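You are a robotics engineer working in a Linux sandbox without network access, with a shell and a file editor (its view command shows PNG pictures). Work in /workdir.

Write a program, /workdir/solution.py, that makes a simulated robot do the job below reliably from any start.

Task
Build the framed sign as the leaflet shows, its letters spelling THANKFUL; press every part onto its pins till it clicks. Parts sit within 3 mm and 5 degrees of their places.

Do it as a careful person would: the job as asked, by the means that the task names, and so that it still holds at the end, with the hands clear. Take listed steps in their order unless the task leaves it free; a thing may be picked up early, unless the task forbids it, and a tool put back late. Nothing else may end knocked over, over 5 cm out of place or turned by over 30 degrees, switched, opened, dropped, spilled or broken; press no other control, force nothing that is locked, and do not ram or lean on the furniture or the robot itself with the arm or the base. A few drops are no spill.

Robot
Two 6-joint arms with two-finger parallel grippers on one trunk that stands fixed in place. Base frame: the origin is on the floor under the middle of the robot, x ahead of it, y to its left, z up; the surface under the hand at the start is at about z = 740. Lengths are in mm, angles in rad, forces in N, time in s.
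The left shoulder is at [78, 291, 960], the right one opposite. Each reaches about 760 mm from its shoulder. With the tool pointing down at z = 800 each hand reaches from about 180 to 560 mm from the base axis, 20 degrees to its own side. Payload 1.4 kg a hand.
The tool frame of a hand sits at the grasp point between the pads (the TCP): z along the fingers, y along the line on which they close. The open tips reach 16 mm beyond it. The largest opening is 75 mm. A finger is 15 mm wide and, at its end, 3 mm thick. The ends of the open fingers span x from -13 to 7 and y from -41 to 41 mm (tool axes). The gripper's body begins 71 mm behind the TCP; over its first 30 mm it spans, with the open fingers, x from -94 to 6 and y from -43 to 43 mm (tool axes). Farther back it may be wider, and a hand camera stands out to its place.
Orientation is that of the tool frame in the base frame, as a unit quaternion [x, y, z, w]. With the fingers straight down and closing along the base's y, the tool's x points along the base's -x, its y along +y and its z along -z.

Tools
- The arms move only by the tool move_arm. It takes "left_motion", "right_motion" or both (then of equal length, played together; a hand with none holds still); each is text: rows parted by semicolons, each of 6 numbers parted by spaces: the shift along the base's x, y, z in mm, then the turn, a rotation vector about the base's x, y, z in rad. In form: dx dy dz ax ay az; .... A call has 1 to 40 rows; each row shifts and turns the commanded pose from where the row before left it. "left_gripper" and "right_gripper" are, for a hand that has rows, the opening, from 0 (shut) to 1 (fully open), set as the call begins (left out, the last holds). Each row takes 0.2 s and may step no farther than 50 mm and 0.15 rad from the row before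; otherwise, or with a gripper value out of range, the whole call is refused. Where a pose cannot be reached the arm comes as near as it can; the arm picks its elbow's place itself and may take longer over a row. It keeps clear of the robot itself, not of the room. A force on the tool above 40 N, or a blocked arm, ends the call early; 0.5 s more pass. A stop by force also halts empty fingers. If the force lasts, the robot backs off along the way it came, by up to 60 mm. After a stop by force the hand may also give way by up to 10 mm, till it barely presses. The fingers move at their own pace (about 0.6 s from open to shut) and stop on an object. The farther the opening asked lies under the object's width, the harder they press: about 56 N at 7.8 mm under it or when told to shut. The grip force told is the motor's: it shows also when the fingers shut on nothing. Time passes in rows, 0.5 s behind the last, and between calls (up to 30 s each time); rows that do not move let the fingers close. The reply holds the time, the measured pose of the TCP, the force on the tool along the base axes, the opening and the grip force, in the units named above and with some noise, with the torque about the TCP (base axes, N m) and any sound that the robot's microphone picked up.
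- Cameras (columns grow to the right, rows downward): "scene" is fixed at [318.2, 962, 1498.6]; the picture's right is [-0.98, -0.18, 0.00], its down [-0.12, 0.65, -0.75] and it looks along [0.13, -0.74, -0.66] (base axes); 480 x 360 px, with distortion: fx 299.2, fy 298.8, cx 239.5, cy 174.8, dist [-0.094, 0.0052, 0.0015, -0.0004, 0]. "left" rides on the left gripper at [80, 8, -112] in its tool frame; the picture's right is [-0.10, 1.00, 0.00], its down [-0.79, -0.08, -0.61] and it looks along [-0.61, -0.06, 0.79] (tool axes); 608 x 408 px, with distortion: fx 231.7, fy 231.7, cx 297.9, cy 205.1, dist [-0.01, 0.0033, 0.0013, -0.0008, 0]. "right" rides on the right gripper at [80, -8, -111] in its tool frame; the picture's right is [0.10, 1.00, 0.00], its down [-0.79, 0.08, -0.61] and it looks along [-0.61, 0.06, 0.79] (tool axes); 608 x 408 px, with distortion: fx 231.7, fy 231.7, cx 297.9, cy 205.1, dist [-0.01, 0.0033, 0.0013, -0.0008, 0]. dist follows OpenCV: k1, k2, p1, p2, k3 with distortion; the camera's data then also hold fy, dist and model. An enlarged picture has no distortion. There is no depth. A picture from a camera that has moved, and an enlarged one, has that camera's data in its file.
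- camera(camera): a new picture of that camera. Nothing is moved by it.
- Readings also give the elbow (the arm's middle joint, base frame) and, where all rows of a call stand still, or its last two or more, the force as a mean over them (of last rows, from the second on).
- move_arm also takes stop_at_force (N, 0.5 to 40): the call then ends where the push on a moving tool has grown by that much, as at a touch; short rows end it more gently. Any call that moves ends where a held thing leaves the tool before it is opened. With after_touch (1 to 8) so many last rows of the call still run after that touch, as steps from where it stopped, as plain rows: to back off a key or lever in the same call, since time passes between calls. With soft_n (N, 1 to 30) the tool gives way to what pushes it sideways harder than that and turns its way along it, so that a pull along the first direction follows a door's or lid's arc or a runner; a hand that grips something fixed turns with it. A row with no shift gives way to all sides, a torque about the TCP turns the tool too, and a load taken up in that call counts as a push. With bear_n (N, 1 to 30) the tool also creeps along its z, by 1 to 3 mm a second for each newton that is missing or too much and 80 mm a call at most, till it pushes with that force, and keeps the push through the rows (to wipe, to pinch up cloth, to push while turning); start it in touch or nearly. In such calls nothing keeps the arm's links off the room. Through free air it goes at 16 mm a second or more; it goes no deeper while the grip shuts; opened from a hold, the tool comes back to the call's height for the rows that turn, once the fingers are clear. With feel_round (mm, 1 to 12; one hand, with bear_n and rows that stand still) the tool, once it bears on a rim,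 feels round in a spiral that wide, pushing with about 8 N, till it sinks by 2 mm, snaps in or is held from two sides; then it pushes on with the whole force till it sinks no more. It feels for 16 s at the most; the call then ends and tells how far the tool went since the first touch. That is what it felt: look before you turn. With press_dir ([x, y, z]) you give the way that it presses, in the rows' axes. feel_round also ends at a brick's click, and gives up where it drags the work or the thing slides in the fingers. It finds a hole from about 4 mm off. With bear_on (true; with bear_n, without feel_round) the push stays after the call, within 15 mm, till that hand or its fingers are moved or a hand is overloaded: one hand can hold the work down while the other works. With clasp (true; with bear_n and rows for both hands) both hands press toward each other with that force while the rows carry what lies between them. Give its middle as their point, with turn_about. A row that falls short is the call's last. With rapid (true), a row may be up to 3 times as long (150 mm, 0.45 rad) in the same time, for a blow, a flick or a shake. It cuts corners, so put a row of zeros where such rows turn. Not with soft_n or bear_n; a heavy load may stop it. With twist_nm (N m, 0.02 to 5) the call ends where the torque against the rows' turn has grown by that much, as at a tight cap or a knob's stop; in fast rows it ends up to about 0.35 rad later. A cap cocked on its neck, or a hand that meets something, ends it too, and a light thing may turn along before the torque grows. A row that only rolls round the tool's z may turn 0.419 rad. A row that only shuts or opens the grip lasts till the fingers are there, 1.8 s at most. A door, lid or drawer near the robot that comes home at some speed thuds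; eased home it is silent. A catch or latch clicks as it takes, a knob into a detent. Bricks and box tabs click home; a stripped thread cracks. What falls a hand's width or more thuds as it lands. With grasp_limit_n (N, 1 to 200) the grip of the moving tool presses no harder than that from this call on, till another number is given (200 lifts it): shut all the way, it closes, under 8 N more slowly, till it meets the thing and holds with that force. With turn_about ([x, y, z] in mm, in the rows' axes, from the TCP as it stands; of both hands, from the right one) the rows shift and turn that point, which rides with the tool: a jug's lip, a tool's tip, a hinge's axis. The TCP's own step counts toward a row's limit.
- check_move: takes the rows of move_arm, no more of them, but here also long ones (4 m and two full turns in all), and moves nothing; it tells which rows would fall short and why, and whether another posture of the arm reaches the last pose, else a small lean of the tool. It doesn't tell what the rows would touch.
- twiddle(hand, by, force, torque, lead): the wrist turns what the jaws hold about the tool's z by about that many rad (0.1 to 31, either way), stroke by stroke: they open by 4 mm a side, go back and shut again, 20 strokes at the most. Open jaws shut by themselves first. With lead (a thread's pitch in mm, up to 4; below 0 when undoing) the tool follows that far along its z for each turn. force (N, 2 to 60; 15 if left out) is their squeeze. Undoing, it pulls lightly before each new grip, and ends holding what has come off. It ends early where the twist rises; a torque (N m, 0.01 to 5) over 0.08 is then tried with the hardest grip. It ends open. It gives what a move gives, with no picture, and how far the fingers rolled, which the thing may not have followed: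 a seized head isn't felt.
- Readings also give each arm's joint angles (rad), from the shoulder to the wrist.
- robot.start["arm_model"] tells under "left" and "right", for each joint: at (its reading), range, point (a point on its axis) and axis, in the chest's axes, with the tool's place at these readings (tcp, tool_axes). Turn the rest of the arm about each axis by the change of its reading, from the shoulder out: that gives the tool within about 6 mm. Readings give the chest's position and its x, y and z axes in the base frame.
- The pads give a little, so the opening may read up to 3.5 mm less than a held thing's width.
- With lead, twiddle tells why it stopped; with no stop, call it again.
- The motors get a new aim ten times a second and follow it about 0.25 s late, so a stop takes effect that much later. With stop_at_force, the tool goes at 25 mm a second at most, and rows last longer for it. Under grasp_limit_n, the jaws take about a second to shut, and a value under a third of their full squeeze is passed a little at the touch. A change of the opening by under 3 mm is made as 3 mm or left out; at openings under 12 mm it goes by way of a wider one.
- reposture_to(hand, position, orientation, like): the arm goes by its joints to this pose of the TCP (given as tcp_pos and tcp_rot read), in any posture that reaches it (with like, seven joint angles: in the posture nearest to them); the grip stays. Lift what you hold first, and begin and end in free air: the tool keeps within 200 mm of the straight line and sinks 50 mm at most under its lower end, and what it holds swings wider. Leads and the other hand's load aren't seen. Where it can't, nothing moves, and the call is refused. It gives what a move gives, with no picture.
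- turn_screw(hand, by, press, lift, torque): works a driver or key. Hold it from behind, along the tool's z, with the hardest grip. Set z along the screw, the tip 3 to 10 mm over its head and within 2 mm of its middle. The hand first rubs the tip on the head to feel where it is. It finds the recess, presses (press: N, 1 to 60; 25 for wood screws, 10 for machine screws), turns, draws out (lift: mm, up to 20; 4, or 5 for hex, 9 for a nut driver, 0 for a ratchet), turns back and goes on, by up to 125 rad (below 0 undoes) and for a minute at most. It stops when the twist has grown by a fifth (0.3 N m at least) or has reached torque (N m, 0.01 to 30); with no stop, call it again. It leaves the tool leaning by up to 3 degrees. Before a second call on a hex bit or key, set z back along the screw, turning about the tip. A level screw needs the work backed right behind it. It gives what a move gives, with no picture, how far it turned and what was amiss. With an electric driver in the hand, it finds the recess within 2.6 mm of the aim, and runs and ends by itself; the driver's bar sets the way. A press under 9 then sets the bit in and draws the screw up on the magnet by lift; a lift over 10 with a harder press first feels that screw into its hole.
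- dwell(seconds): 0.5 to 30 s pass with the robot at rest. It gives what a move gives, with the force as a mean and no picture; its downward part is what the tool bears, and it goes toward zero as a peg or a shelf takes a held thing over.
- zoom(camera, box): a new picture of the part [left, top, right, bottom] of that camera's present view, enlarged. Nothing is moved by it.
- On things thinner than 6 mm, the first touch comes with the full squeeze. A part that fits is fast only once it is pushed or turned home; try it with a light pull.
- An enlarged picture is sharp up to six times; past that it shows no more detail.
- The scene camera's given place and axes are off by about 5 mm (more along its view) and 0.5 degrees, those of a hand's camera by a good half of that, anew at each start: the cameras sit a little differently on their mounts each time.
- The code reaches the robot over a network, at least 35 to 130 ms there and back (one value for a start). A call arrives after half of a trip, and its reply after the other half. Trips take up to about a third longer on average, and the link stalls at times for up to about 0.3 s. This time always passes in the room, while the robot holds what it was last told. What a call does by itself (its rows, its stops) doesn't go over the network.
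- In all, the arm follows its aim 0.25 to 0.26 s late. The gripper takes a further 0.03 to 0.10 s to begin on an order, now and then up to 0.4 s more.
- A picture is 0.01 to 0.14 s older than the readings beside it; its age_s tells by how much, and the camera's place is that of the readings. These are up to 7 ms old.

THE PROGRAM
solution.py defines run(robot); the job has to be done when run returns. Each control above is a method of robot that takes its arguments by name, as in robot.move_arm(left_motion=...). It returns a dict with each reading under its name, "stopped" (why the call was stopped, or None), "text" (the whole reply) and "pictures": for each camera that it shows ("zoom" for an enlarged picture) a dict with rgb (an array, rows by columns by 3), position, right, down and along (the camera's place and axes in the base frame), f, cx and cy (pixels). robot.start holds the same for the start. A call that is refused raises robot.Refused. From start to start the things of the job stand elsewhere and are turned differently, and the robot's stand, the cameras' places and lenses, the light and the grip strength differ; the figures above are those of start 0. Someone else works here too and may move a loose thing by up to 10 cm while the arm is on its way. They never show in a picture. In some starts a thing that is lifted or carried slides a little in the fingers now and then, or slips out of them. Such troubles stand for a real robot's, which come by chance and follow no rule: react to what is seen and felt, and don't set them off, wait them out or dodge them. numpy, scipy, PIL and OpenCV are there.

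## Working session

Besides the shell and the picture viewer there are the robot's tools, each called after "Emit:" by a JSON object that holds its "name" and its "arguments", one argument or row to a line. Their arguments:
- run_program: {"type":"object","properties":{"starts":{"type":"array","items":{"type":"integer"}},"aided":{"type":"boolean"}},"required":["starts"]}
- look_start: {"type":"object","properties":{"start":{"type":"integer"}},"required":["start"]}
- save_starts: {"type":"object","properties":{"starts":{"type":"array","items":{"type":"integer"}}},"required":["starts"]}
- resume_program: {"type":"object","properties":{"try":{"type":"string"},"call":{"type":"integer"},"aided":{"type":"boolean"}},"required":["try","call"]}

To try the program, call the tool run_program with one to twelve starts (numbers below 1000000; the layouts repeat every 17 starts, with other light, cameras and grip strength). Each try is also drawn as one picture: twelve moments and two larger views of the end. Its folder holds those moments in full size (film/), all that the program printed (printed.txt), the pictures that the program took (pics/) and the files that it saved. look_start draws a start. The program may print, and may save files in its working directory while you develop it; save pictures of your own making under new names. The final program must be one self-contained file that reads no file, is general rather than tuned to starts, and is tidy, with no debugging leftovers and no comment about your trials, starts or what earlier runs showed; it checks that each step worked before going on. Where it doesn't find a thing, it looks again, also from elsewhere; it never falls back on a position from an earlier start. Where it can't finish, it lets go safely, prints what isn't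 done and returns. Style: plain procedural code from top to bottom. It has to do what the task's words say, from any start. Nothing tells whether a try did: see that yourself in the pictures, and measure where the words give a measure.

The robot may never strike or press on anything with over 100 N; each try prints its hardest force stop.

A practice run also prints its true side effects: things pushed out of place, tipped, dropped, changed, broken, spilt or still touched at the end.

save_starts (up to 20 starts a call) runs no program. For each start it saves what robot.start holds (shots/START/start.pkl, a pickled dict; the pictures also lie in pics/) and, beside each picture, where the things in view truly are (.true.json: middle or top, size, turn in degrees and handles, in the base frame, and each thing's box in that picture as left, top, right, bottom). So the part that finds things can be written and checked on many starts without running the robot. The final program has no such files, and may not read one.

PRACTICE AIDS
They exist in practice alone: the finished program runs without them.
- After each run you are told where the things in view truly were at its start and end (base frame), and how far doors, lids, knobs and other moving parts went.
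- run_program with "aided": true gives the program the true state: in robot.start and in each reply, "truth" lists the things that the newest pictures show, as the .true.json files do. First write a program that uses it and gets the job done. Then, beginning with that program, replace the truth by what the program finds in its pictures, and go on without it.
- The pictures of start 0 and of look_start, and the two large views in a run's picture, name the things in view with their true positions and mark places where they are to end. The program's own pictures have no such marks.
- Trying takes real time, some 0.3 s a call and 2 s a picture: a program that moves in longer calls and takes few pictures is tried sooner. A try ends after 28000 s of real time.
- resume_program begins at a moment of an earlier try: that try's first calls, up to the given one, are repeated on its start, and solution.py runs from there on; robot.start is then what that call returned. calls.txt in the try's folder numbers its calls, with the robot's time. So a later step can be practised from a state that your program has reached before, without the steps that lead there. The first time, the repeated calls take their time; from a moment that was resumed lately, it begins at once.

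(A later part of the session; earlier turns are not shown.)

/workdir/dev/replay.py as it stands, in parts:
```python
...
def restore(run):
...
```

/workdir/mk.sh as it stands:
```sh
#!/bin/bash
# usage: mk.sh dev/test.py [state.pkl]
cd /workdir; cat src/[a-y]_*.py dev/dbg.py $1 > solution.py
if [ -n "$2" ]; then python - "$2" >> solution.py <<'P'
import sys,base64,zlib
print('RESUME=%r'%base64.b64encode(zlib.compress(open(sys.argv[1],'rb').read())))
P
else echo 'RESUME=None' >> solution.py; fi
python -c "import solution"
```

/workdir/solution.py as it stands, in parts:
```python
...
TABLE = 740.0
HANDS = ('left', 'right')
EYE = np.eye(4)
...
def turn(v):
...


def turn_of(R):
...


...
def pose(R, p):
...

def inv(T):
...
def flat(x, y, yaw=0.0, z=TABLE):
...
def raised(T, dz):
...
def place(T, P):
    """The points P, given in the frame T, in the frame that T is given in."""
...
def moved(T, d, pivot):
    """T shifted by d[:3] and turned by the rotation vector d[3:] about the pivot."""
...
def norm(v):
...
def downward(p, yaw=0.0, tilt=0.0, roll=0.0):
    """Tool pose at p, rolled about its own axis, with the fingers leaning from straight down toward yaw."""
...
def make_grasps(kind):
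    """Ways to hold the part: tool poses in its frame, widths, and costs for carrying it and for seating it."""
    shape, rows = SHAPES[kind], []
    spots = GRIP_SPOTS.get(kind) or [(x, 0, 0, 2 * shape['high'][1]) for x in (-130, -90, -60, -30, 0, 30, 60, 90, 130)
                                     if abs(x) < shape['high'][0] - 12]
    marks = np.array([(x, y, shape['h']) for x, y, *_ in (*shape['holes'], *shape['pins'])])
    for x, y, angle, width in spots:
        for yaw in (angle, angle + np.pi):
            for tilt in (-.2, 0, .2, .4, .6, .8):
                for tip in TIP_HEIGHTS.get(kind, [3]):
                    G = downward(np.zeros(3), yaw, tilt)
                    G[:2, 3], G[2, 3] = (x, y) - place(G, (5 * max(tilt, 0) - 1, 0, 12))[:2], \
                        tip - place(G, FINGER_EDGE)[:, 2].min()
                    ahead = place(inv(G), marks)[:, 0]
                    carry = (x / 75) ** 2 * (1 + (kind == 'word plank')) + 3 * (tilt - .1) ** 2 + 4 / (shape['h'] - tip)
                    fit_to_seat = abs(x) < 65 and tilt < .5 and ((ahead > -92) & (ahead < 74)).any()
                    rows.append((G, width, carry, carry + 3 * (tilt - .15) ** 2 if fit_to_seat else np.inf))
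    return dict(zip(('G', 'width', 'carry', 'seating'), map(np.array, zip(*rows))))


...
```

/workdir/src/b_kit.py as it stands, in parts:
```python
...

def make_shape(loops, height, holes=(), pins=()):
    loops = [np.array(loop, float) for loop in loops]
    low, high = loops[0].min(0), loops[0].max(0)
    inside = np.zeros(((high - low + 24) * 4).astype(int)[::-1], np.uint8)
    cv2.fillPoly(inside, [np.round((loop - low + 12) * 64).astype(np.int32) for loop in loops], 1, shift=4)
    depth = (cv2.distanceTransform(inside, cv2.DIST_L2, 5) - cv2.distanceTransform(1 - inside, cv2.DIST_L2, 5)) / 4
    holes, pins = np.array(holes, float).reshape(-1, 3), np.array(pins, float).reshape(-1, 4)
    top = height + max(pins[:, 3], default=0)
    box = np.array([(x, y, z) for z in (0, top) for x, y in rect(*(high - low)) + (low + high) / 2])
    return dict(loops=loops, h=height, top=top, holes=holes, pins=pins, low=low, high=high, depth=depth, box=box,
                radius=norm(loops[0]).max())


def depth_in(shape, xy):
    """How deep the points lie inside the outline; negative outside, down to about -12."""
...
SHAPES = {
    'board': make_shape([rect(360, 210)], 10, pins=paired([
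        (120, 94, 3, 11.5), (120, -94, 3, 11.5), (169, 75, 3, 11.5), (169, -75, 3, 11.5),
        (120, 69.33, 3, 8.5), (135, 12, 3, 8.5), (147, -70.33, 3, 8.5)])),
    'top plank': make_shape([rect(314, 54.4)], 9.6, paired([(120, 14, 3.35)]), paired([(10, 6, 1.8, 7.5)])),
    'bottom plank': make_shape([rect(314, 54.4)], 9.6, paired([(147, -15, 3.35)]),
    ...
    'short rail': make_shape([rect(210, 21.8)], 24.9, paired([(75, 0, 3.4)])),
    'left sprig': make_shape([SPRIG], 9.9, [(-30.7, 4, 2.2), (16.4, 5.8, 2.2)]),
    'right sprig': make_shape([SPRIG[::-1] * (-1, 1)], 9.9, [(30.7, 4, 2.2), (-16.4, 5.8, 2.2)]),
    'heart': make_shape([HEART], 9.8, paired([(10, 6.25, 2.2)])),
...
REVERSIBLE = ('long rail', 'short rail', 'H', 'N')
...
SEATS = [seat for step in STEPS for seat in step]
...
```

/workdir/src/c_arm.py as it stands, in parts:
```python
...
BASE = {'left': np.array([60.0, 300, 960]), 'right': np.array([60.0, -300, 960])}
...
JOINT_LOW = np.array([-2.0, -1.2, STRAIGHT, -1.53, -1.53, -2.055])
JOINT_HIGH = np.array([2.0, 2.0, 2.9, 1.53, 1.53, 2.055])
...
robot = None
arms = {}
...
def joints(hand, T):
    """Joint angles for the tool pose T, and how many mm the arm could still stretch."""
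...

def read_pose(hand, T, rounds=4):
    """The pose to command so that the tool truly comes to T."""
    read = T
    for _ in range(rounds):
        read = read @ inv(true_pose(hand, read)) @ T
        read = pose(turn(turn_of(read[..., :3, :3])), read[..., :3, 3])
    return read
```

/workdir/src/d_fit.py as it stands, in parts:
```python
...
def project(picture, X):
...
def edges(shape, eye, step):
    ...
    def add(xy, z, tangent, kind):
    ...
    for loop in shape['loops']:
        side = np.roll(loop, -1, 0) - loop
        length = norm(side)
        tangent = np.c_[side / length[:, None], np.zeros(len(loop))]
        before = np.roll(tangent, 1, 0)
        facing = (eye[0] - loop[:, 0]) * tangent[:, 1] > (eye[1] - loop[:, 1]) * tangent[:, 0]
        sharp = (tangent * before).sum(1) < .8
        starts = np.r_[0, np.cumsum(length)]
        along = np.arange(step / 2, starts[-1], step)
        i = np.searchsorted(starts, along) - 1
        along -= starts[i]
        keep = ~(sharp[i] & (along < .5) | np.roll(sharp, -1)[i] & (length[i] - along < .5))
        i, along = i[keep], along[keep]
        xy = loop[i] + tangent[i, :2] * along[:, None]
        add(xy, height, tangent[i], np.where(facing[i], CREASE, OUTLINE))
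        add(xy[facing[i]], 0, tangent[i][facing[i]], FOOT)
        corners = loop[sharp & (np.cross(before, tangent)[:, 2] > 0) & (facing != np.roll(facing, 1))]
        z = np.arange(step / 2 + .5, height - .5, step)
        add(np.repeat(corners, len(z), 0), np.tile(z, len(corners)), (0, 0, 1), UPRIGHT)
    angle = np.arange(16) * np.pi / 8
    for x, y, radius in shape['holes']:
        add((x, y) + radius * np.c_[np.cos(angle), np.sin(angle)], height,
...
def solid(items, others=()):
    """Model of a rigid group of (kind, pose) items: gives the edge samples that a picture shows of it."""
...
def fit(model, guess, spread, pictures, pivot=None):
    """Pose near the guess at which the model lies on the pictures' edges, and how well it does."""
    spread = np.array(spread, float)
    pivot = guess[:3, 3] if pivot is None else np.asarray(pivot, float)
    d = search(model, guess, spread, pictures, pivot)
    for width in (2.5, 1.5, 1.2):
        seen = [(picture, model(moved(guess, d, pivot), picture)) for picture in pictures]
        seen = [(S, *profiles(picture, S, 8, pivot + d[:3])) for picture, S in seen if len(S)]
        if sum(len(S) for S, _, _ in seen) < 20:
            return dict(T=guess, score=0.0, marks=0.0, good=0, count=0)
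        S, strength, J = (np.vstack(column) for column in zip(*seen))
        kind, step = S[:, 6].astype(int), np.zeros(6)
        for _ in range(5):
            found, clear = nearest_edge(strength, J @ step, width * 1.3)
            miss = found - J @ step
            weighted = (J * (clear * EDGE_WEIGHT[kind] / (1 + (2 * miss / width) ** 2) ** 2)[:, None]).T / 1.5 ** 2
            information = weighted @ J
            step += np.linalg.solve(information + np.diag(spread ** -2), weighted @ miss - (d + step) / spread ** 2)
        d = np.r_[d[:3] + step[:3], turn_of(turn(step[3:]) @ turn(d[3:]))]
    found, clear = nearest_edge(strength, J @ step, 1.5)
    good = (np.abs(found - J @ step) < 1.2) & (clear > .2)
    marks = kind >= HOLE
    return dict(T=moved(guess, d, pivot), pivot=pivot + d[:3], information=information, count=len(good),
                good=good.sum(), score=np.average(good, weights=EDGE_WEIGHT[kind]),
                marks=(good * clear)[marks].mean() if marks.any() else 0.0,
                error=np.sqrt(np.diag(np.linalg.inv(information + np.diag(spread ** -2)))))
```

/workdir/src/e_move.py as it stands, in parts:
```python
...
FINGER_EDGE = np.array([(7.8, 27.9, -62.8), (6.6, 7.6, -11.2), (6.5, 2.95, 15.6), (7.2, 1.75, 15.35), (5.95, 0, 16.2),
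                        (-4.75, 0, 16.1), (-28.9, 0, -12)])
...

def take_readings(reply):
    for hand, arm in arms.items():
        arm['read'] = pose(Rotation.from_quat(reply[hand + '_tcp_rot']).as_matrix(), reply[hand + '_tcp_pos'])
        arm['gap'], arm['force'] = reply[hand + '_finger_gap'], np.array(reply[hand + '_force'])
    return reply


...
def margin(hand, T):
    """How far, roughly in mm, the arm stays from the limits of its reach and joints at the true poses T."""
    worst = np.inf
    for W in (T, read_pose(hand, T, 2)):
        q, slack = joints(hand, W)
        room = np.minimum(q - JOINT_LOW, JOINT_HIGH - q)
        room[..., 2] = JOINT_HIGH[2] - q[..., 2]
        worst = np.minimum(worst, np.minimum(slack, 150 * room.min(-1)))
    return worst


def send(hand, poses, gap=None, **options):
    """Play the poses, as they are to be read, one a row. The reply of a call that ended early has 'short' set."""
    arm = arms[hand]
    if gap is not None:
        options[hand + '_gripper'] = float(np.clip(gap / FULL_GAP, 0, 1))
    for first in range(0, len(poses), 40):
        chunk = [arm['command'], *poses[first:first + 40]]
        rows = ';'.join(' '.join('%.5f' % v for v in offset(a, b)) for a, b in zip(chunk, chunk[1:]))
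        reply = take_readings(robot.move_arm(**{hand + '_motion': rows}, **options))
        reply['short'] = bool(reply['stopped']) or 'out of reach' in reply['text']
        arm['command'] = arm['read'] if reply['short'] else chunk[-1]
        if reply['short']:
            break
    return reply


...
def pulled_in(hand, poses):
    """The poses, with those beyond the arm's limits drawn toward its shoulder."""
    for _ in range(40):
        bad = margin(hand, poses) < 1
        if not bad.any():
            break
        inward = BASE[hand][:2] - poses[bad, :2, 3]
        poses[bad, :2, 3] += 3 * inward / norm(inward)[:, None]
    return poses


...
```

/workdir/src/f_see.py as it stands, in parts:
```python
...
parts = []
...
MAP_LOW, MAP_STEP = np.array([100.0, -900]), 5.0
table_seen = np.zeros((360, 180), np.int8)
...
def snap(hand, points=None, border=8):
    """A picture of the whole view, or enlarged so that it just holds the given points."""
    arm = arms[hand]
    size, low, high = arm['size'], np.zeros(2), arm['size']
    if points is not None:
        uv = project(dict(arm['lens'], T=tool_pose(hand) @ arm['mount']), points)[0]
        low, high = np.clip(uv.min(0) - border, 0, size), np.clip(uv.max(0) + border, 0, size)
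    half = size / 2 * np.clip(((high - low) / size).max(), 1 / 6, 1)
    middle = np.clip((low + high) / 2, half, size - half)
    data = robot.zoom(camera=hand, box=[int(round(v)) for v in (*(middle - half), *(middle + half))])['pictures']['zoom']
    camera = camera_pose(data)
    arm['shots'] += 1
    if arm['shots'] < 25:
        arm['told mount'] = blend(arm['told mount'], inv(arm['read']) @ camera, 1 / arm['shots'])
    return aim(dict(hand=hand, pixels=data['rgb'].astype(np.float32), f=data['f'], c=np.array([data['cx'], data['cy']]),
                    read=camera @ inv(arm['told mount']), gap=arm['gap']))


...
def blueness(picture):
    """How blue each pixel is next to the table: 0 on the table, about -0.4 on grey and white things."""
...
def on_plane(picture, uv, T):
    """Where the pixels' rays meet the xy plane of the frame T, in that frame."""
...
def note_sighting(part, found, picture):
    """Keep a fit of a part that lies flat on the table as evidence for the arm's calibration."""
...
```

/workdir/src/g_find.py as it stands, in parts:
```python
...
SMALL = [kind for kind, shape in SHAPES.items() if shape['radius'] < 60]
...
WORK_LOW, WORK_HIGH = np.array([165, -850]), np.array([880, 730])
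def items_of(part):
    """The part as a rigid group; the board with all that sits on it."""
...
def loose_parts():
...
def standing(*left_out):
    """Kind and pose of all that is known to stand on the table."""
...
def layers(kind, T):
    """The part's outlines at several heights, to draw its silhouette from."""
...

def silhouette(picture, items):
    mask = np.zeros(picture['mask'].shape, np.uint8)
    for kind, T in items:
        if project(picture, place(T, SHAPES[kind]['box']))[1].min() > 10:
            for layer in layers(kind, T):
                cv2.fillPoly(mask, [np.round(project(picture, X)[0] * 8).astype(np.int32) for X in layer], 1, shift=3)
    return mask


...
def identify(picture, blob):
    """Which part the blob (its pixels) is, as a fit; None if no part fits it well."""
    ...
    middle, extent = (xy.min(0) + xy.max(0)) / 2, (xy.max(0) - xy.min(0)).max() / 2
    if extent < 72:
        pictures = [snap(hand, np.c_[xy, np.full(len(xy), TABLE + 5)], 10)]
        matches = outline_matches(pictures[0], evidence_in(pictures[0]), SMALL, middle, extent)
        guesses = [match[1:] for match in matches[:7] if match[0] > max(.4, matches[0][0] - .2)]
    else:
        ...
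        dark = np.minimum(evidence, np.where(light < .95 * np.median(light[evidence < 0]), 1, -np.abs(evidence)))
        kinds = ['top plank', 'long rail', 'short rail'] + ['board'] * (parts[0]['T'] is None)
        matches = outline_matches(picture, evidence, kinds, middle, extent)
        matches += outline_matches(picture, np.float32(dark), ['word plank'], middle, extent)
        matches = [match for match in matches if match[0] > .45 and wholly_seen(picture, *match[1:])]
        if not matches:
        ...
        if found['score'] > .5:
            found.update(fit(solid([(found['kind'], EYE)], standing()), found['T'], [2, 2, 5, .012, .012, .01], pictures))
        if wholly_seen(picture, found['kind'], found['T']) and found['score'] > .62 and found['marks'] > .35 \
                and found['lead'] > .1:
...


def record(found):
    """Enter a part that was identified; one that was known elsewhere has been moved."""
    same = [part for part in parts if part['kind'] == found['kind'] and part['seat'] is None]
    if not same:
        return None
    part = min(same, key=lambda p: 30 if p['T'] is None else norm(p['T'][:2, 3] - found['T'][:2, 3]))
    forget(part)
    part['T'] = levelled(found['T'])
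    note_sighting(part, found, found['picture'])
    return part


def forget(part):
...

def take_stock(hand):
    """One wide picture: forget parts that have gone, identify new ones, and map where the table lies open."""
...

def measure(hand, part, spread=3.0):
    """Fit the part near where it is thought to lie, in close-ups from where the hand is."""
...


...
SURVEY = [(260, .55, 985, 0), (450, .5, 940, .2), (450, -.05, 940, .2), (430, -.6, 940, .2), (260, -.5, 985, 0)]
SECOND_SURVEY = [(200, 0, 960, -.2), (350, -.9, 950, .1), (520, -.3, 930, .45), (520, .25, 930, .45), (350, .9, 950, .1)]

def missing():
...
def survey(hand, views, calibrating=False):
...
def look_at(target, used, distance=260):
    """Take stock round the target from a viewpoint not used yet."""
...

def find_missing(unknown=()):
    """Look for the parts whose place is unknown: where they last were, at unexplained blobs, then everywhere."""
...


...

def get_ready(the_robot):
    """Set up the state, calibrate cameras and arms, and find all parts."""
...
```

```bash
cd /workdir; python - <<'E'
import re
def sub(f,a,b,n=1):
    s=open(f).read();assert a in s,(f,a);open(f,'w').write(s.replace(a,b) if n==0 else s.replace(a,b,n))
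for f in ('src/f_see.py','src/g_find.py','dev/t5.py','dev/t3.py'):
    s=open(f).read();open(f,'w').write(re.sub(r'\bsnap\(','shoot(',s))
sub('src/c_arm.py',"""        read = pose(turn(turn_of(read[..., :3, :3])), read[..., :3, 3])
""","""        R = read[..., :3, :3]
        read = pose(1.5 * R - .5 * R @ np.swapaxes(R, -1, -2) @ R, read[..., :3, 3])
""")
sub('src/c_arm.py',"def read_pose(hand, T, rounds=4):","def read_pose(hand, T):")
sub('src/c_arm.py',"for _ in range(rounds):","for _ in range(4):")
sub('src/e_move.py',"""    worst = np.inf
    for W in (T, read_pose(hand, T, 2)):
        q, slack = joints(hand, W)
        room = np.minimum(q - JOINT_LOW, JOINT_HIGH - q)
        room[..., 2] = JOINT_HIGH[2] - q[..., 2]
        worst = np.minimum(worst, np.minimum(slack, 150 * room.min(-1)))
    return worst
""","""    error = arms[hand]['error']
    q, slack = joints(hand, moved(T, -error[12:18], BASE[hand]))
    shift = error[:6] + .5 * error[6:12]
    room = np.minimum(q - JOINT_LOW - np.maximum(shift, 0), JOINT_HIGH - q + np.minimum(shift, 0))
    room[..., 2] = JOINT_HIGH[2] - q[..., 2]
    return np.minimum(slack, 150 * room.min(-1))
""")
sub('src/e_move.py',"bad = margin(hand, poses) < 1","bad = margin(hand, poses) < 2")
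sub('src/e_move.py',"""def take_readings(reply):
""","""heard = []


def listen(reply):
    heard.extend(line for line in reply['text'].split('\\n') if line.startswith('heard'))
    return reply


def take_readings(reply):
""")
sub('src/e_move.py',"reply = take_readings(robot.move_arm(**{hand + '_motion': rows}, **options))","reply = take_readings(listen(robot.move_arm(**{hand + '_motion': rows}, **options)))")
sub('src/f_see.py',"""    data = robot.zoom(camera=hand, box=[int(round(v)) for v in (*(middle - half), *(middle + half))])['pictures']['zoom']
""","""    box = [int(round(v)) for v in (*(middle - half), *(middle + half))]
    data = listen(robot.zoom(camera=hand, box=box))['pictures']['zoom']
""")
sub('src/g_find.py',"""def silhouette(picture, items):
    mask = np.zeros(picture['mask'].shape, np.uint8)
    for kind, T in items:
        if project(picture, place(T, SHAPES[kind]['box']))[1].min() > 10:
            for layer in layers(kind, T):
                cv2.fillPoly(mask, [np.round(project(picture, X)[0] * 8).astype(np.int32) for X in layer], 1, shift=3)
    return mask
""","""def in_front(picture, loop):
    \"\"\"The piece of the outline that lies in front of the camera.\"\"\"
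    depth = project(picture, loop)[1] - 25
    following = np.roll(depth, -1)
    crossing = loop + (np.roll(loop, -1, 0) - loop) * (depth / (depth - following + 1e-9))[:, None]
    return np.stack([loop, crossing], 1)[np.c_[depth > 0, (depth > 0) != (following > 0)]]


def silhouette(picture, items):
    mask = np.zeros(np.add(picture['mask'].shape, 8), np.uint8)
    for kind, T in items:
        for layer in layers(kind, T):
            loops = [project(picture, in_front(picture, loop))[0] + 4 for loop in layer]
            if len(loops[0]):
                cv2.fillPoly(mask, [np.round(uv * 8).astype(np.int32) for uv in loops if len(uv)], 1, shift=3)
    return mask[4:-4, 4:-4]
""")
sub('src/g_find.py',"""            found.update(fit(solid([(found['kind'], EYE)], standing()), found['T'], [2, 2, 5, .012, .012, .01], pictures))
""","""            model = solid(items_of(parts[0]) if found['kind'] == 'board' else [(found['kind'], EYE)], standing())
            found.update(fit(model, found['T'], [2, 2, 5, .012, .012, .01], pictures))
""")
s=open('src/g_find.py').read()
a=s.index('def take_stock');b=s.index('def measure(')
s=s[:a]+'''def mark_table(xy):
    cell = np.clip((xy - MAP_LOW) // MAP_STEP, 0, np.array(table_seen.shape[::-1]) - 1).astype(int)
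    table_seen[cell[:, 1], cell[:, 0]] = 1


def take_stock(hand):
    """One wide picture: forget parts that have gone, identify new ones, and map where the table lies open.

    Gives the picture and the blobs left unexplained: x, y, area, and whether they join the surroundings."""
    picture = shoot(hand)
    eye, thing = picture['T'][:3, 3], blueness(picture) < -.19
    rows, columns = thing.shape
    uv = np.stack(np.meshgrid(np.arange(columns), np.arange(rows)), -1)
    xy = on_plane(picture, uv.reshape(-1, 2), flat(0, 0)).reshape(uv.shape)
    on_table = (xy > WORK_LOW).all(2) & (xy < WORK_HIGH).all(2)
    near = on_table & (norm(xy - eye[:2]) < 1.9 * (eye[2] - TABLE))
    pixel = np.hypot(norm(xy - eye[:2]), eye[2] - TABLE) / picture['f']
    empty = cv2.distanceTransform(np.uint8(~thing), cv2.DIST_L2, 3) * pixel > 4
    for part in loose_parts():
        core = (silhouette(picture, [(part['kind'], part['T'])]) > 0) & near & ~picture['mask']
        if (pixel[core] ** 2).sum() > 300 and empty[core].mean() > (.15 if part['kind'] in SMALL else .06):
            forget(part)
    regions = cv2.connectedComponents(np.uint8(thing & ~picture['mask']))[1]
    surroundings = np.isin(regions, regions[thing & ~on_table & ~picture['mask']])
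    tried, unknown = np.zeros_like(near), []
    while missing():
        known = cv2.dilate(silhouette(picture, standing()), np.ones((5, 5))) > 0
        fresh = cv2.morphologyEx(np.uint8(thing & near & ~picture['mask'] & ~known), cv2.MORPH_OPEN, np.ones((2, 2)))
        count, labels = cv2.connectedComponents(fresh)
        blobs = [((pixel[blob] ** 2).sum(), blob) for blob in (labels == i for i in range(1, count)) if not tried[blob].all()]
        blobs = [(area, blob) for area, blob in blobs if area > 300]
        if not blobs:
            break
        area, blob = min(blobs, key=lambda b: b[0])
        cut = (cv2.dilate(np.uint8(blob), np.ones((5, 5))) > 0) & (picture['mask'] | ~near)
        cut_off = cut.any() or blob[[0, 1, -1]].any() or blob[:, [0, 1, -1]].any()
        found = None if cut_off and area < 2500 else identify(picture, uv[blob])
        lacking = len(missing())
        if found is not None:
            record(found)
        if len(missing()) == lacking:
            tried |= blob
            unknown.append(np.r_[xy[blob].mean(0), area, surroundings[blob].mean() > .5])
    mark_table(xy[near & ~thing & ~picture['mask']])
    return picture, unknown


'''+s[b:]
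a=s.index('def find_missing');b=s.index('def get_ready')
s=s[:a]+'''def promise(blob, unknown):
    """How likely an unexplained blob is to be one of the missing parts."""
    fitting = any((part['kind'] in SMALL) == (blob[2] < 2500) for part in missing())
    return min(sum(norm(other[:2] - blob[:2]) < 40 for other in unknown), 2) + 2 * fitting - 4 * blob[3]


def find_missing(unknown=()):
    """Look for the parts whose place is unknown: where they last were, at unexplained blobs, then everywhere."""
    unknown = list(unknown)
    for part in missing():
        used = []
        for distance in (280, 330, 230):
            if part['T'] is None and part['last'] is not None:
                unknown += look_at(part['last'], used, distance + SHAPES[part['kind']]['radius'] / 3)
    used = []
    for views in ((), SECOND_SURVEY, SURVEY):
        for hand in HANDS:
            if missing():
                unknown += survey(hand, views)
        visited = []
        for blob in sorted(unknown, key=lambda blob: -promise(blob, unknown)):
            explained = clash(standing(), np.r_[blob[:2], TABLE][None], 10)
            if missing() and not explained and len(visited) < 6 and all(norm(blob[:2] - xy) > 60 for xy in visited):
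                visited.append(blob[:2])
                look_at(blob, used, 240 if blob[2] < 2500 else 330)
        unknown = []
    return not missing()


'''+s[b:]
s=s.replace("""    note_sighting(part, found, found['picture'])
    return part
""","""    note_sighting(part, found, found['picture'])
    mark_table(place(part['T'], SHAPES[part['kind']]['cloud'])[:, :2])
""").replace("""    if not same:
        return None
    part = min(same, key=lambda p: 30 if p['T'] is None else norm(p['T'][:2, 3] - found['T'][:2, 3]))
""","""    if not same:
        return
    part = min(same, key=lambda p: 30 if p['T'] is None else norm(p['T'][:2, 3] - found['T'][:2, 3]))
""").replace("SECOND_SURVEY = [(200, 0, 960, -.2), (350, -.9, 950, .1), (520, -.3, 930, .45), (520, .25, 930, .45), (350, .9, 950, .1)]",
"SECOND_SURVEY = [(350, .9, 950, .1), (230, 0, 970, -.2), (370, .2, 960, 0), (370, -.3, 960, 0), (350, -.9, 950, .1)]")
open('src/g_find.py','w').write(s)

sub('src/b_kit.py',"""    return dict(loops=loops, h=height, top=top, holes=holes, pins=pins, low=low, high=high, depth=depth, box=box,
                radius=norm(loops[0]).max())
""","""    filled = np.argwhere(inside)[:, ::-1] / 4 + low - 12
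    cloud = np.vstack([along(loops[0], 8), np.argwhere(inside[::48, ::48])[:, ::-1] * 12 + low - 12])
    return dict(loops=loops, h=height, top=top, holes=holes, pins=pins, low=low, high=high, depth=depth, box=box,
                radius=norm(loops[0]).max(), centre=filled.mean(0), cloud=np.c_[cloud, np.full(len(cloud), 2)])
""")
sub('src/b_kit.py',"""def make_shape(""","""def along(loop, step):
    \"\"\"Points about step mm apart round the outline.\"\"\"
    closed = np.vstack([loop, loop[:1]])
    length = np.r_[0, np.cumsum(norm(np.diff(closed, axis=0)))]
    return np.stack([np.interp(np.arange(0, length[-1], step), length, column) for column in closed.T], 1)


def make_shape(""")
s=open('src/d_fit.py').read()
s=s.replace("along = np.arange(step / 2, starts[-1], step)","way = np.arange(step / 2, starts[-1], step)").replace("np.searchsorted(starts, along)","np.searchsorted(starts, way)").replace("along -= starts[i]","way -= starts[i]").replace("(along < .5)","(way < .5)").replace("length[i] - along","length[i] - way").replace("i, along = i[keep], along[keep]","i, way = i[keep], way[keep]").replace("* along[:, None]","* way[:, None]")
s=s.replace("marks=(good * clear)[marks].mean() if marks.any() else 0.0,","marks=(good * clear)[marks].mean() if marks.any() else 0.0, marked=marks.sum(),").replace("marks=0.0, good=0, count=0)","marks=0.0, marked=0, good=0, count=0)")
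open('src/d_fit.py','w').write(s)
E
grep -n "along" src/d_fit.py
cat > src/h_hand.py <<'E'


# ---------------------------------------------------------------- grasps and clearance

def finger_cloud():
    points = []
    for z in (16, 13, 10, 7, 3, -2, -7, -12, -20, -30, -40, -50, -62):
        back, outer, rear = (np.interp(-z, (-16, 11.2, 62), values) for values in ((-4.8, -28.5, -72), (3, 7.6, 28), (3, 5, 12)))
        for s in np.linspace(0, 1, 4 if z > -10 else 6):
            points += [(6.5 + s * (back - 6.5), y, z) for y in (0, outer + s * (rear - outer))]
    return np.array(points)


FINGER_CLOUD = finger_cloud()
BODY_CLOUD = np.array([(x, y, z) for x in np.linspace(-94, 6, 8) for y in np.linspace(-43, 43, 7) for z in (-70, -84)]
                      + [(30 * np.cos(a) - 44, 30 * np.sin(a), z) for a in np.arange(12) * np.pi / 6 for z in (-105, -130, -160)]
                      + [(86 + x, y, z - 120) for x, z in ((18, 0), (0, 18), (-18, 0), (0, -18)) for y in (-22, 0, 22)])
GRIPPER = np.vstack([FINGER_CLOUD, FINGER_CLOUD * (1, -1, 1), BODY_CLOUD])
JAW = np.repeat([(0, .5, 0), (0, -.5, 0), (0, 0, 0)], [len(FINGER_CLOUD), len(FINGER_CLOUD), len(BODY_CLOUD)], 0)


def gripper_points(T, gap):
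    """Points on the gripper at the poses T; those of its body are lowered by a safe distance."""
    X = place(T, GRIPPER + np.multiply.outer(gap, JAW))
    X[..., 2] -= np.clip(-GRIPPER[:, 2] / 12, 0, 5)
    return X


def clash(items, X, grow):
    """Which of the point sets X come within grow mm, sideways, of the (kind, pose) items."""
    hit = np.zeros(X.shape[:-1], bool)
    for kind, T in items:
        shape = SHAPES[kind]
        corners = place(T, shape['box'])
        near = (X < corners.max(0) + (grow, grow, 0)).all(-1) & (X[..., :2] > corners.min(0)[:2] - grow).all(-1)
        P = place(inv(T), X[near])
        inside = (depth_in(shape, P[:, :2]) > -grow) & (P[:, 2] < shape['h'])
        for x, y, radius, height in shape['pins']:
            inside |= (norm(P[:, :2] - (x, y)) < radius + grow + .5) & (P[:, 2] < shape['h'] + height)
        hit[near] |= inside
    return hit.any(-1)


def in_the_way(X, grow, *left_out):
    """For each of the point sets X, which of the parts it meets."""
    return np.stack([clash(standing(*(other for other in parts if other is not part), *left_out), X, grow)
                     for part in parts], -1)


def over_table(X):
    """Which of the points lie over table that was seen, and so not beyond its edge or at the leaflet."""
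    closed = cv2.morphologyEx(np.uint8(table_seen), cv2.MORPH_CLOSE, np.ones((7, 7)))
    cell = np.clip((X[..., :2] - MAP_LOW) // MAP_STEP, 0, np.array(closed.shape[::-1]) - 1).astype(int)
    return closed[cell[..., 1], cell[..., 0]] > 0


def room_cost(X):
    """Infinite for gripper points in the table or the robot's stand, high for those that may meet the leaflet."""
    x, y, z = np.moveaxis(X, -1, 0)
    barred = (z < TABLE) | (np.abs(y) < 448) & ((x < 135) | (x < 172) & (z < 865))
    return np.where(barred.any(-1), np.inf, 30.0 * ((x > 620) & ~over_table(X)).any(-1))


def reach_cost(hand, T):
    """Grows as the poses T, or those a little above them, come near the arm's limits."""
    room = np.minimum(margin(hand, T), margin(hand, raised(T, 45)) + 4)
    return np.where(room > 6, 12 / np.maximum(room, 6), np.inf)


# Where the pads close on the small parts: x, y, the turn from closing along y, and the width there.
QUARTER = np.pi / 2
GRIP_SPOTS = {'T': [(0, 0, 0, 44), (0, 17.5, QUARTER, 33)],
              'H': [(12, 0, 0, 44), (-10, 0, 0, 44), (0, 0, QUARTER, 33)],
              'A': [(6.8, 0, 0, 44), (-6.8, 0, 0, 44)],
              'N': [(12, 0, 0, 44), (-10, 0, 0, 44), (0, 0, QUARTER, 33)],
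              'K': [(-10, 0, 0, 44), (11, 0, 0, 44), (.2, -17, QUARTER, 32.4)],
              'F': [(-10, 0, 0, 44), (0, 17.5, QUARTER, 33)],
              'U': [(7, 0, 0, 44), (-7, 0, 0, 44), (0, 3, QUARTER, 33)],
              'L': [(-10, 0, 0, 44), (0, -17.5, QUARTER, 33)],
              'left sprig': [(-21, 1.8, 0, 34.2), (3, -1.8, 0, 37.7)],
              'right sprig': [(21, 1.8, 0, 34.2), (-3, -1.8, 0, 37.7)],
              'heart': [(0, 8, QUARTER, 42.2)]}
TIP_HEIGHTS = {'word plank': [5, 11.6], 'long rail': [13], 'short rail': [13, 19.4], 'board': [12.5]}


def grip_spots(kind):
    shape = SHAPES[kind]
    if kind == 'board':
        dowels = shape['pins'][:, :2]
        return [(*(a + b) / 2, np.arctan2(*(b - a)[::-1]) - QUARTER, norm(b - a) + 6)
                for i, a in enumerate(dowels) for b in dowels[:i] if norm(b - a) < 56]
    return GRIP_SPOTS.get(kind) or [(x, 0, 0, 2 * shape['high'][1]) for x in (-130, -90, -60, -30, 0, 30, 60, 90, 130)
                                    if abs(x) < shape['high'][0] - 12]


def make_grasps(kind):
    """Ways to hold the part: tool poses in its frame, widths, and costs for carrying it and for seating it."""
    shape, rows = SHAPES[kind], []
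    marks = np.array([(x, y, shape['h']) for x, y, *_ in (*shape['holes'], *shape['pins'])])
    for x, y, angle, width in grip_spots(kind):
        for yaw in (angle, angle + np.pi):
            for tilt in (-.2, 0, .2, .4, .6, .8):
                for tip in TIP_HEIGHTS.get(kind, [3]):
                    G = downward(np.zeros(3), yaw, tilt)
                    G[:2, 3], G[2, 3] = (x, y) - place(G, (5 * max(tilt, 0) - 1, 0, 12))[:2], \
                        tip - place(G, FINGER_EDGE)[:, 2].min()
                    ahead = place(inv(G), marks)[:, 0]
                    carry = 3 * (tilt - .1) ** 2 + 4 / (shape['top'] - tip)
                    carry += 0 if kind == 'board' else (x / 70) ** 2 * (1 + (kind == 'word plank'))
                    seats = abs(x) < 65 and tilt < .5 and ((ahead > -92) & (ahead < 74)).any() and (angle == 0 or kind == 'heart')
                    rows.append((G, width, carry, carry + 3 * (tilt - .15) ** 2 if seats else np.inf))
    return dict(zip(('G', 'width', 'carry', 'seating'), map(np.array, zip(*rows))))


GRASPS = {kind: make_grasps(kind) for kind in SHAPES}
OPEN_BY = 14.0


def grip_costs(hand, part, T, grasps=None):
    """Cost of each grasp of the part as it lies at T, and for each which parts are in its way."""
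    grasps = grasps or GRASPS[part['kind']]
    W = T @ grasps['G']
    cost, blocked = reach_cost(hand, W), np.zeros((len(W), len(parts)), bool)
    ok = np.isfinite(cost)
    X = gripper_points(W[ok], grasps['width'][ok] + OPEN_BY)
    cost[ok] += room_cost(X)
    blocked[ok] = in_the_way(X, 3, part)
    return cost, blocked


def seat_costs(hand, kind, seat, board):
    """The seat's variants for a board at the given pose, each with the cost of seating the part by each grasp."""
    grasps, ways = GRASPS[kind], []
    neighbours = [(k, board @ T) for k, T in [('board', EYE)] + SEATS[:[T is seat for _, T in SEATS].index(True)]]
    for variant in (seat, seat @ flat(0, 0, np.pi, 0))[:1 + (kind in REVERSIBLE)]:
        W = board @ variant @ grasps['G']
        cost = grasps['seating'] + 2 * reach_cost(hand, W)
        ok = np.isfinite(cost)
        X = gripper_points(W[ok], grasps['width'][ok] + 3)
        cost[ok] += room_cost(X) + np.where(clash(neighbours, X, .8), np.inf, 0) + clash(neighbours, X, 2.5)
        ways.append((variant, cost))
    return ways
E
cat > tmp/c5.py <<'E'
import sys,time;sys.path.insert(0,'/workdir/dev')
from replay import *
from solution import *
restore('019_start5')
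for yaw in (-90,90):
  for x in (300,320,340,360):
    for y in (-80,-45,-10):
        B=flat(x,y,np.radians(yaw));out=[]
        for kind,seat in SEATS:
            c={h:min(cc.min() for _,cc in seat_costs(h,kind,seat,B)) for h in HANDS}
            h='left' if kind in('top plank','bottom plank','long rail','left sprig') else 'right'
            out.append(min(c.values()) if kind=='word plank' else c[h])
        print(yaw,x,y,' '.join('%4.1f'%v for v in out))
E
./mk.sh dev/t2.py; time python tmp/c5.py
```

```text
40:    """Rows of point, tangent and kind along the shape's edges that face the eye."""
-90 300 -80  0.7  0.5  0.5  1.4  inf  1.1  1.1  0.8  0.8  0.7  0.8  0.8  0.8  0.8  0.9  0.9  1.1  0.8
-90 300 -45  0.6  0.5  0.5  1.1  inf  1.3  1.1  0.9  0.8  0.8  0.8  0.8  0.8  0.8  0.9  1.0  1.1  0.8
-90 300 -10  0.5  0.5  0.5  0.9  inf  2.4  1.0  1.1  0.9  0.8  0.8  0.8  0.8  0.8  0.8  1.0  1.0  0.8
-90 320 -80  0.8  0.5  0.5  1.5  0.8  1.2  1.0  0.8  0.8  0.7  0.8  0.8  0.8  0.8  0.8  0.9  1.1  0.8
-90 320 -45  0.6  0.5  0.5  1.3  0.8  1.5  1.0  0.9  0.8  0.8  0.8  0.8  0.8  0.8  0.8  0.9  1.0  0.8
-90 320 -10  0.5  0.5  0.5  1.0  0.7  2.1  1.0  1.2  0.9  0.8  0.8  0.8  0.8  0.8  0.8  1.0  1.0  0.9
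-90 340 -80  0.9  0.6  0.5  1.5  0.8  1.2  1.0  0.9  0.8  0.8  0.8  0.8  0.8  0.8  0.8  0.9  1.0  0.8
-90 340 -45  0.7  0.5  0.5  1.4  0.8  1.6  1.0  1.0  0.8  0.8  0.8  0.8  0.8  0.8  0.8  0.9  1.0  0.9
-90 340 -10  0.6  0.5  0.5  1.1  0.7  2.2  1.0  1.3  1.0  0.8  0.8  0.8  0.8  0.7  0.8  1.0  1.0  0.9
-90 360 -80  1.0  0.6  0.5  1.7  0.8  1.4  1.0  0.9  0.8  0.8  0.8  0.8  0.8  0.8  0.8  0.9  1.0  0.8
-90 360 -45  0.8  0.5  0.5  1.5  0.8  1.7  1.0  1.1  0.9  0.8  0.8  0.8  0.8  0.7  0.8  0.9  1.0  0.9
-90 360 -10  0.6  0.5  0.5  1.4  0.7  2.5  1.0  1.4  1.0  0.9  0.8  0.8  0.8  0.8  0.8  0.9  0.9  1.0
90 300 -80  0.5  0.7  0.5  inf  1.4  1.1  1.1  0.9  0.8  0.8  0.8  0.8  0.8  0.8  0.8  2.1  1.0  1.5
90 300 -45  0.5  0.6  0.5  inf  1.1  1.1  1.3  0.8  0.8  0.8  0.8  0.8  0.8  0.8  0.9  1.6  1.1  1.5
90 300 -10  0.5  0.5  0.5  inf  0.9  1.0  2.4  0.8  0.8  0.7  0.8  0.8  0.8  0.9  1.0  1.3  1.3  1.5
90 320 -80  0.5  0.8  0.5  0.8  1.5  1.0  1.2  0.8  0.8  0.8  0.8  0.8  0.8  0.8  0.8  2.8  1.0  0.9
90 320 -45  0.5  0.6  0.5  0.8  1.3  1.0  1.5  0.8  0.8  0.8  0.8  0.8  0.8  0.8  0.9  1.7  1.1  0.9
90 320 -10  0.5  0.5  0.5  0.7  1.0  1.0  2.1  0.8  0.8  0.7  0.8  0.8  0.8  0.9  1.1  1.5  1.5  0.9
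90 340 -80  0.6  0.9  0.5  0.8  1.5  1.0  1.2  0.8  0.8  0.8  0.8  0.8  0.8  0.8  0.8  3.4  1.1  0.9
90 340 -45  0.5  0.7  0.5  0.8  1.4  1.0  1.6  0.8  0.8  0.7  0.8  0.8  0.8  0.8  1.0  2.0  1.3  0.9
90 340 -10  0.5  0.6  0.5  0.7  1.1  1.0  2.2  0.8  0.8  0.7  0.8  0.8  0.8  1.0  1.3  1.6  1.6  0.9
90 360 -80  0.6  1.0  0.5  0.8  1.7  1.0  1.4  0.8  0.8  0.7  0.8  0.8  0.8  0.8  0.9  inf  1.2  0.8
90 360 -45  0.5  0.8  0.5  0.8  1.5  1.0  1.7  0.8  0.8  0.8  0.8  0.8  0.8  0.9  1.1  2.6  1.5  0.8
90 360 -10  0.5  0.6  0.5  0.7  1.4  1.0  2.5  0.7  0.8  0.8  0.8  0.8  0.9  1.1  1.4  1.7  1.7  0.8
real	0m8.363s
user	0m8.441s
sys	0m0.099s
```

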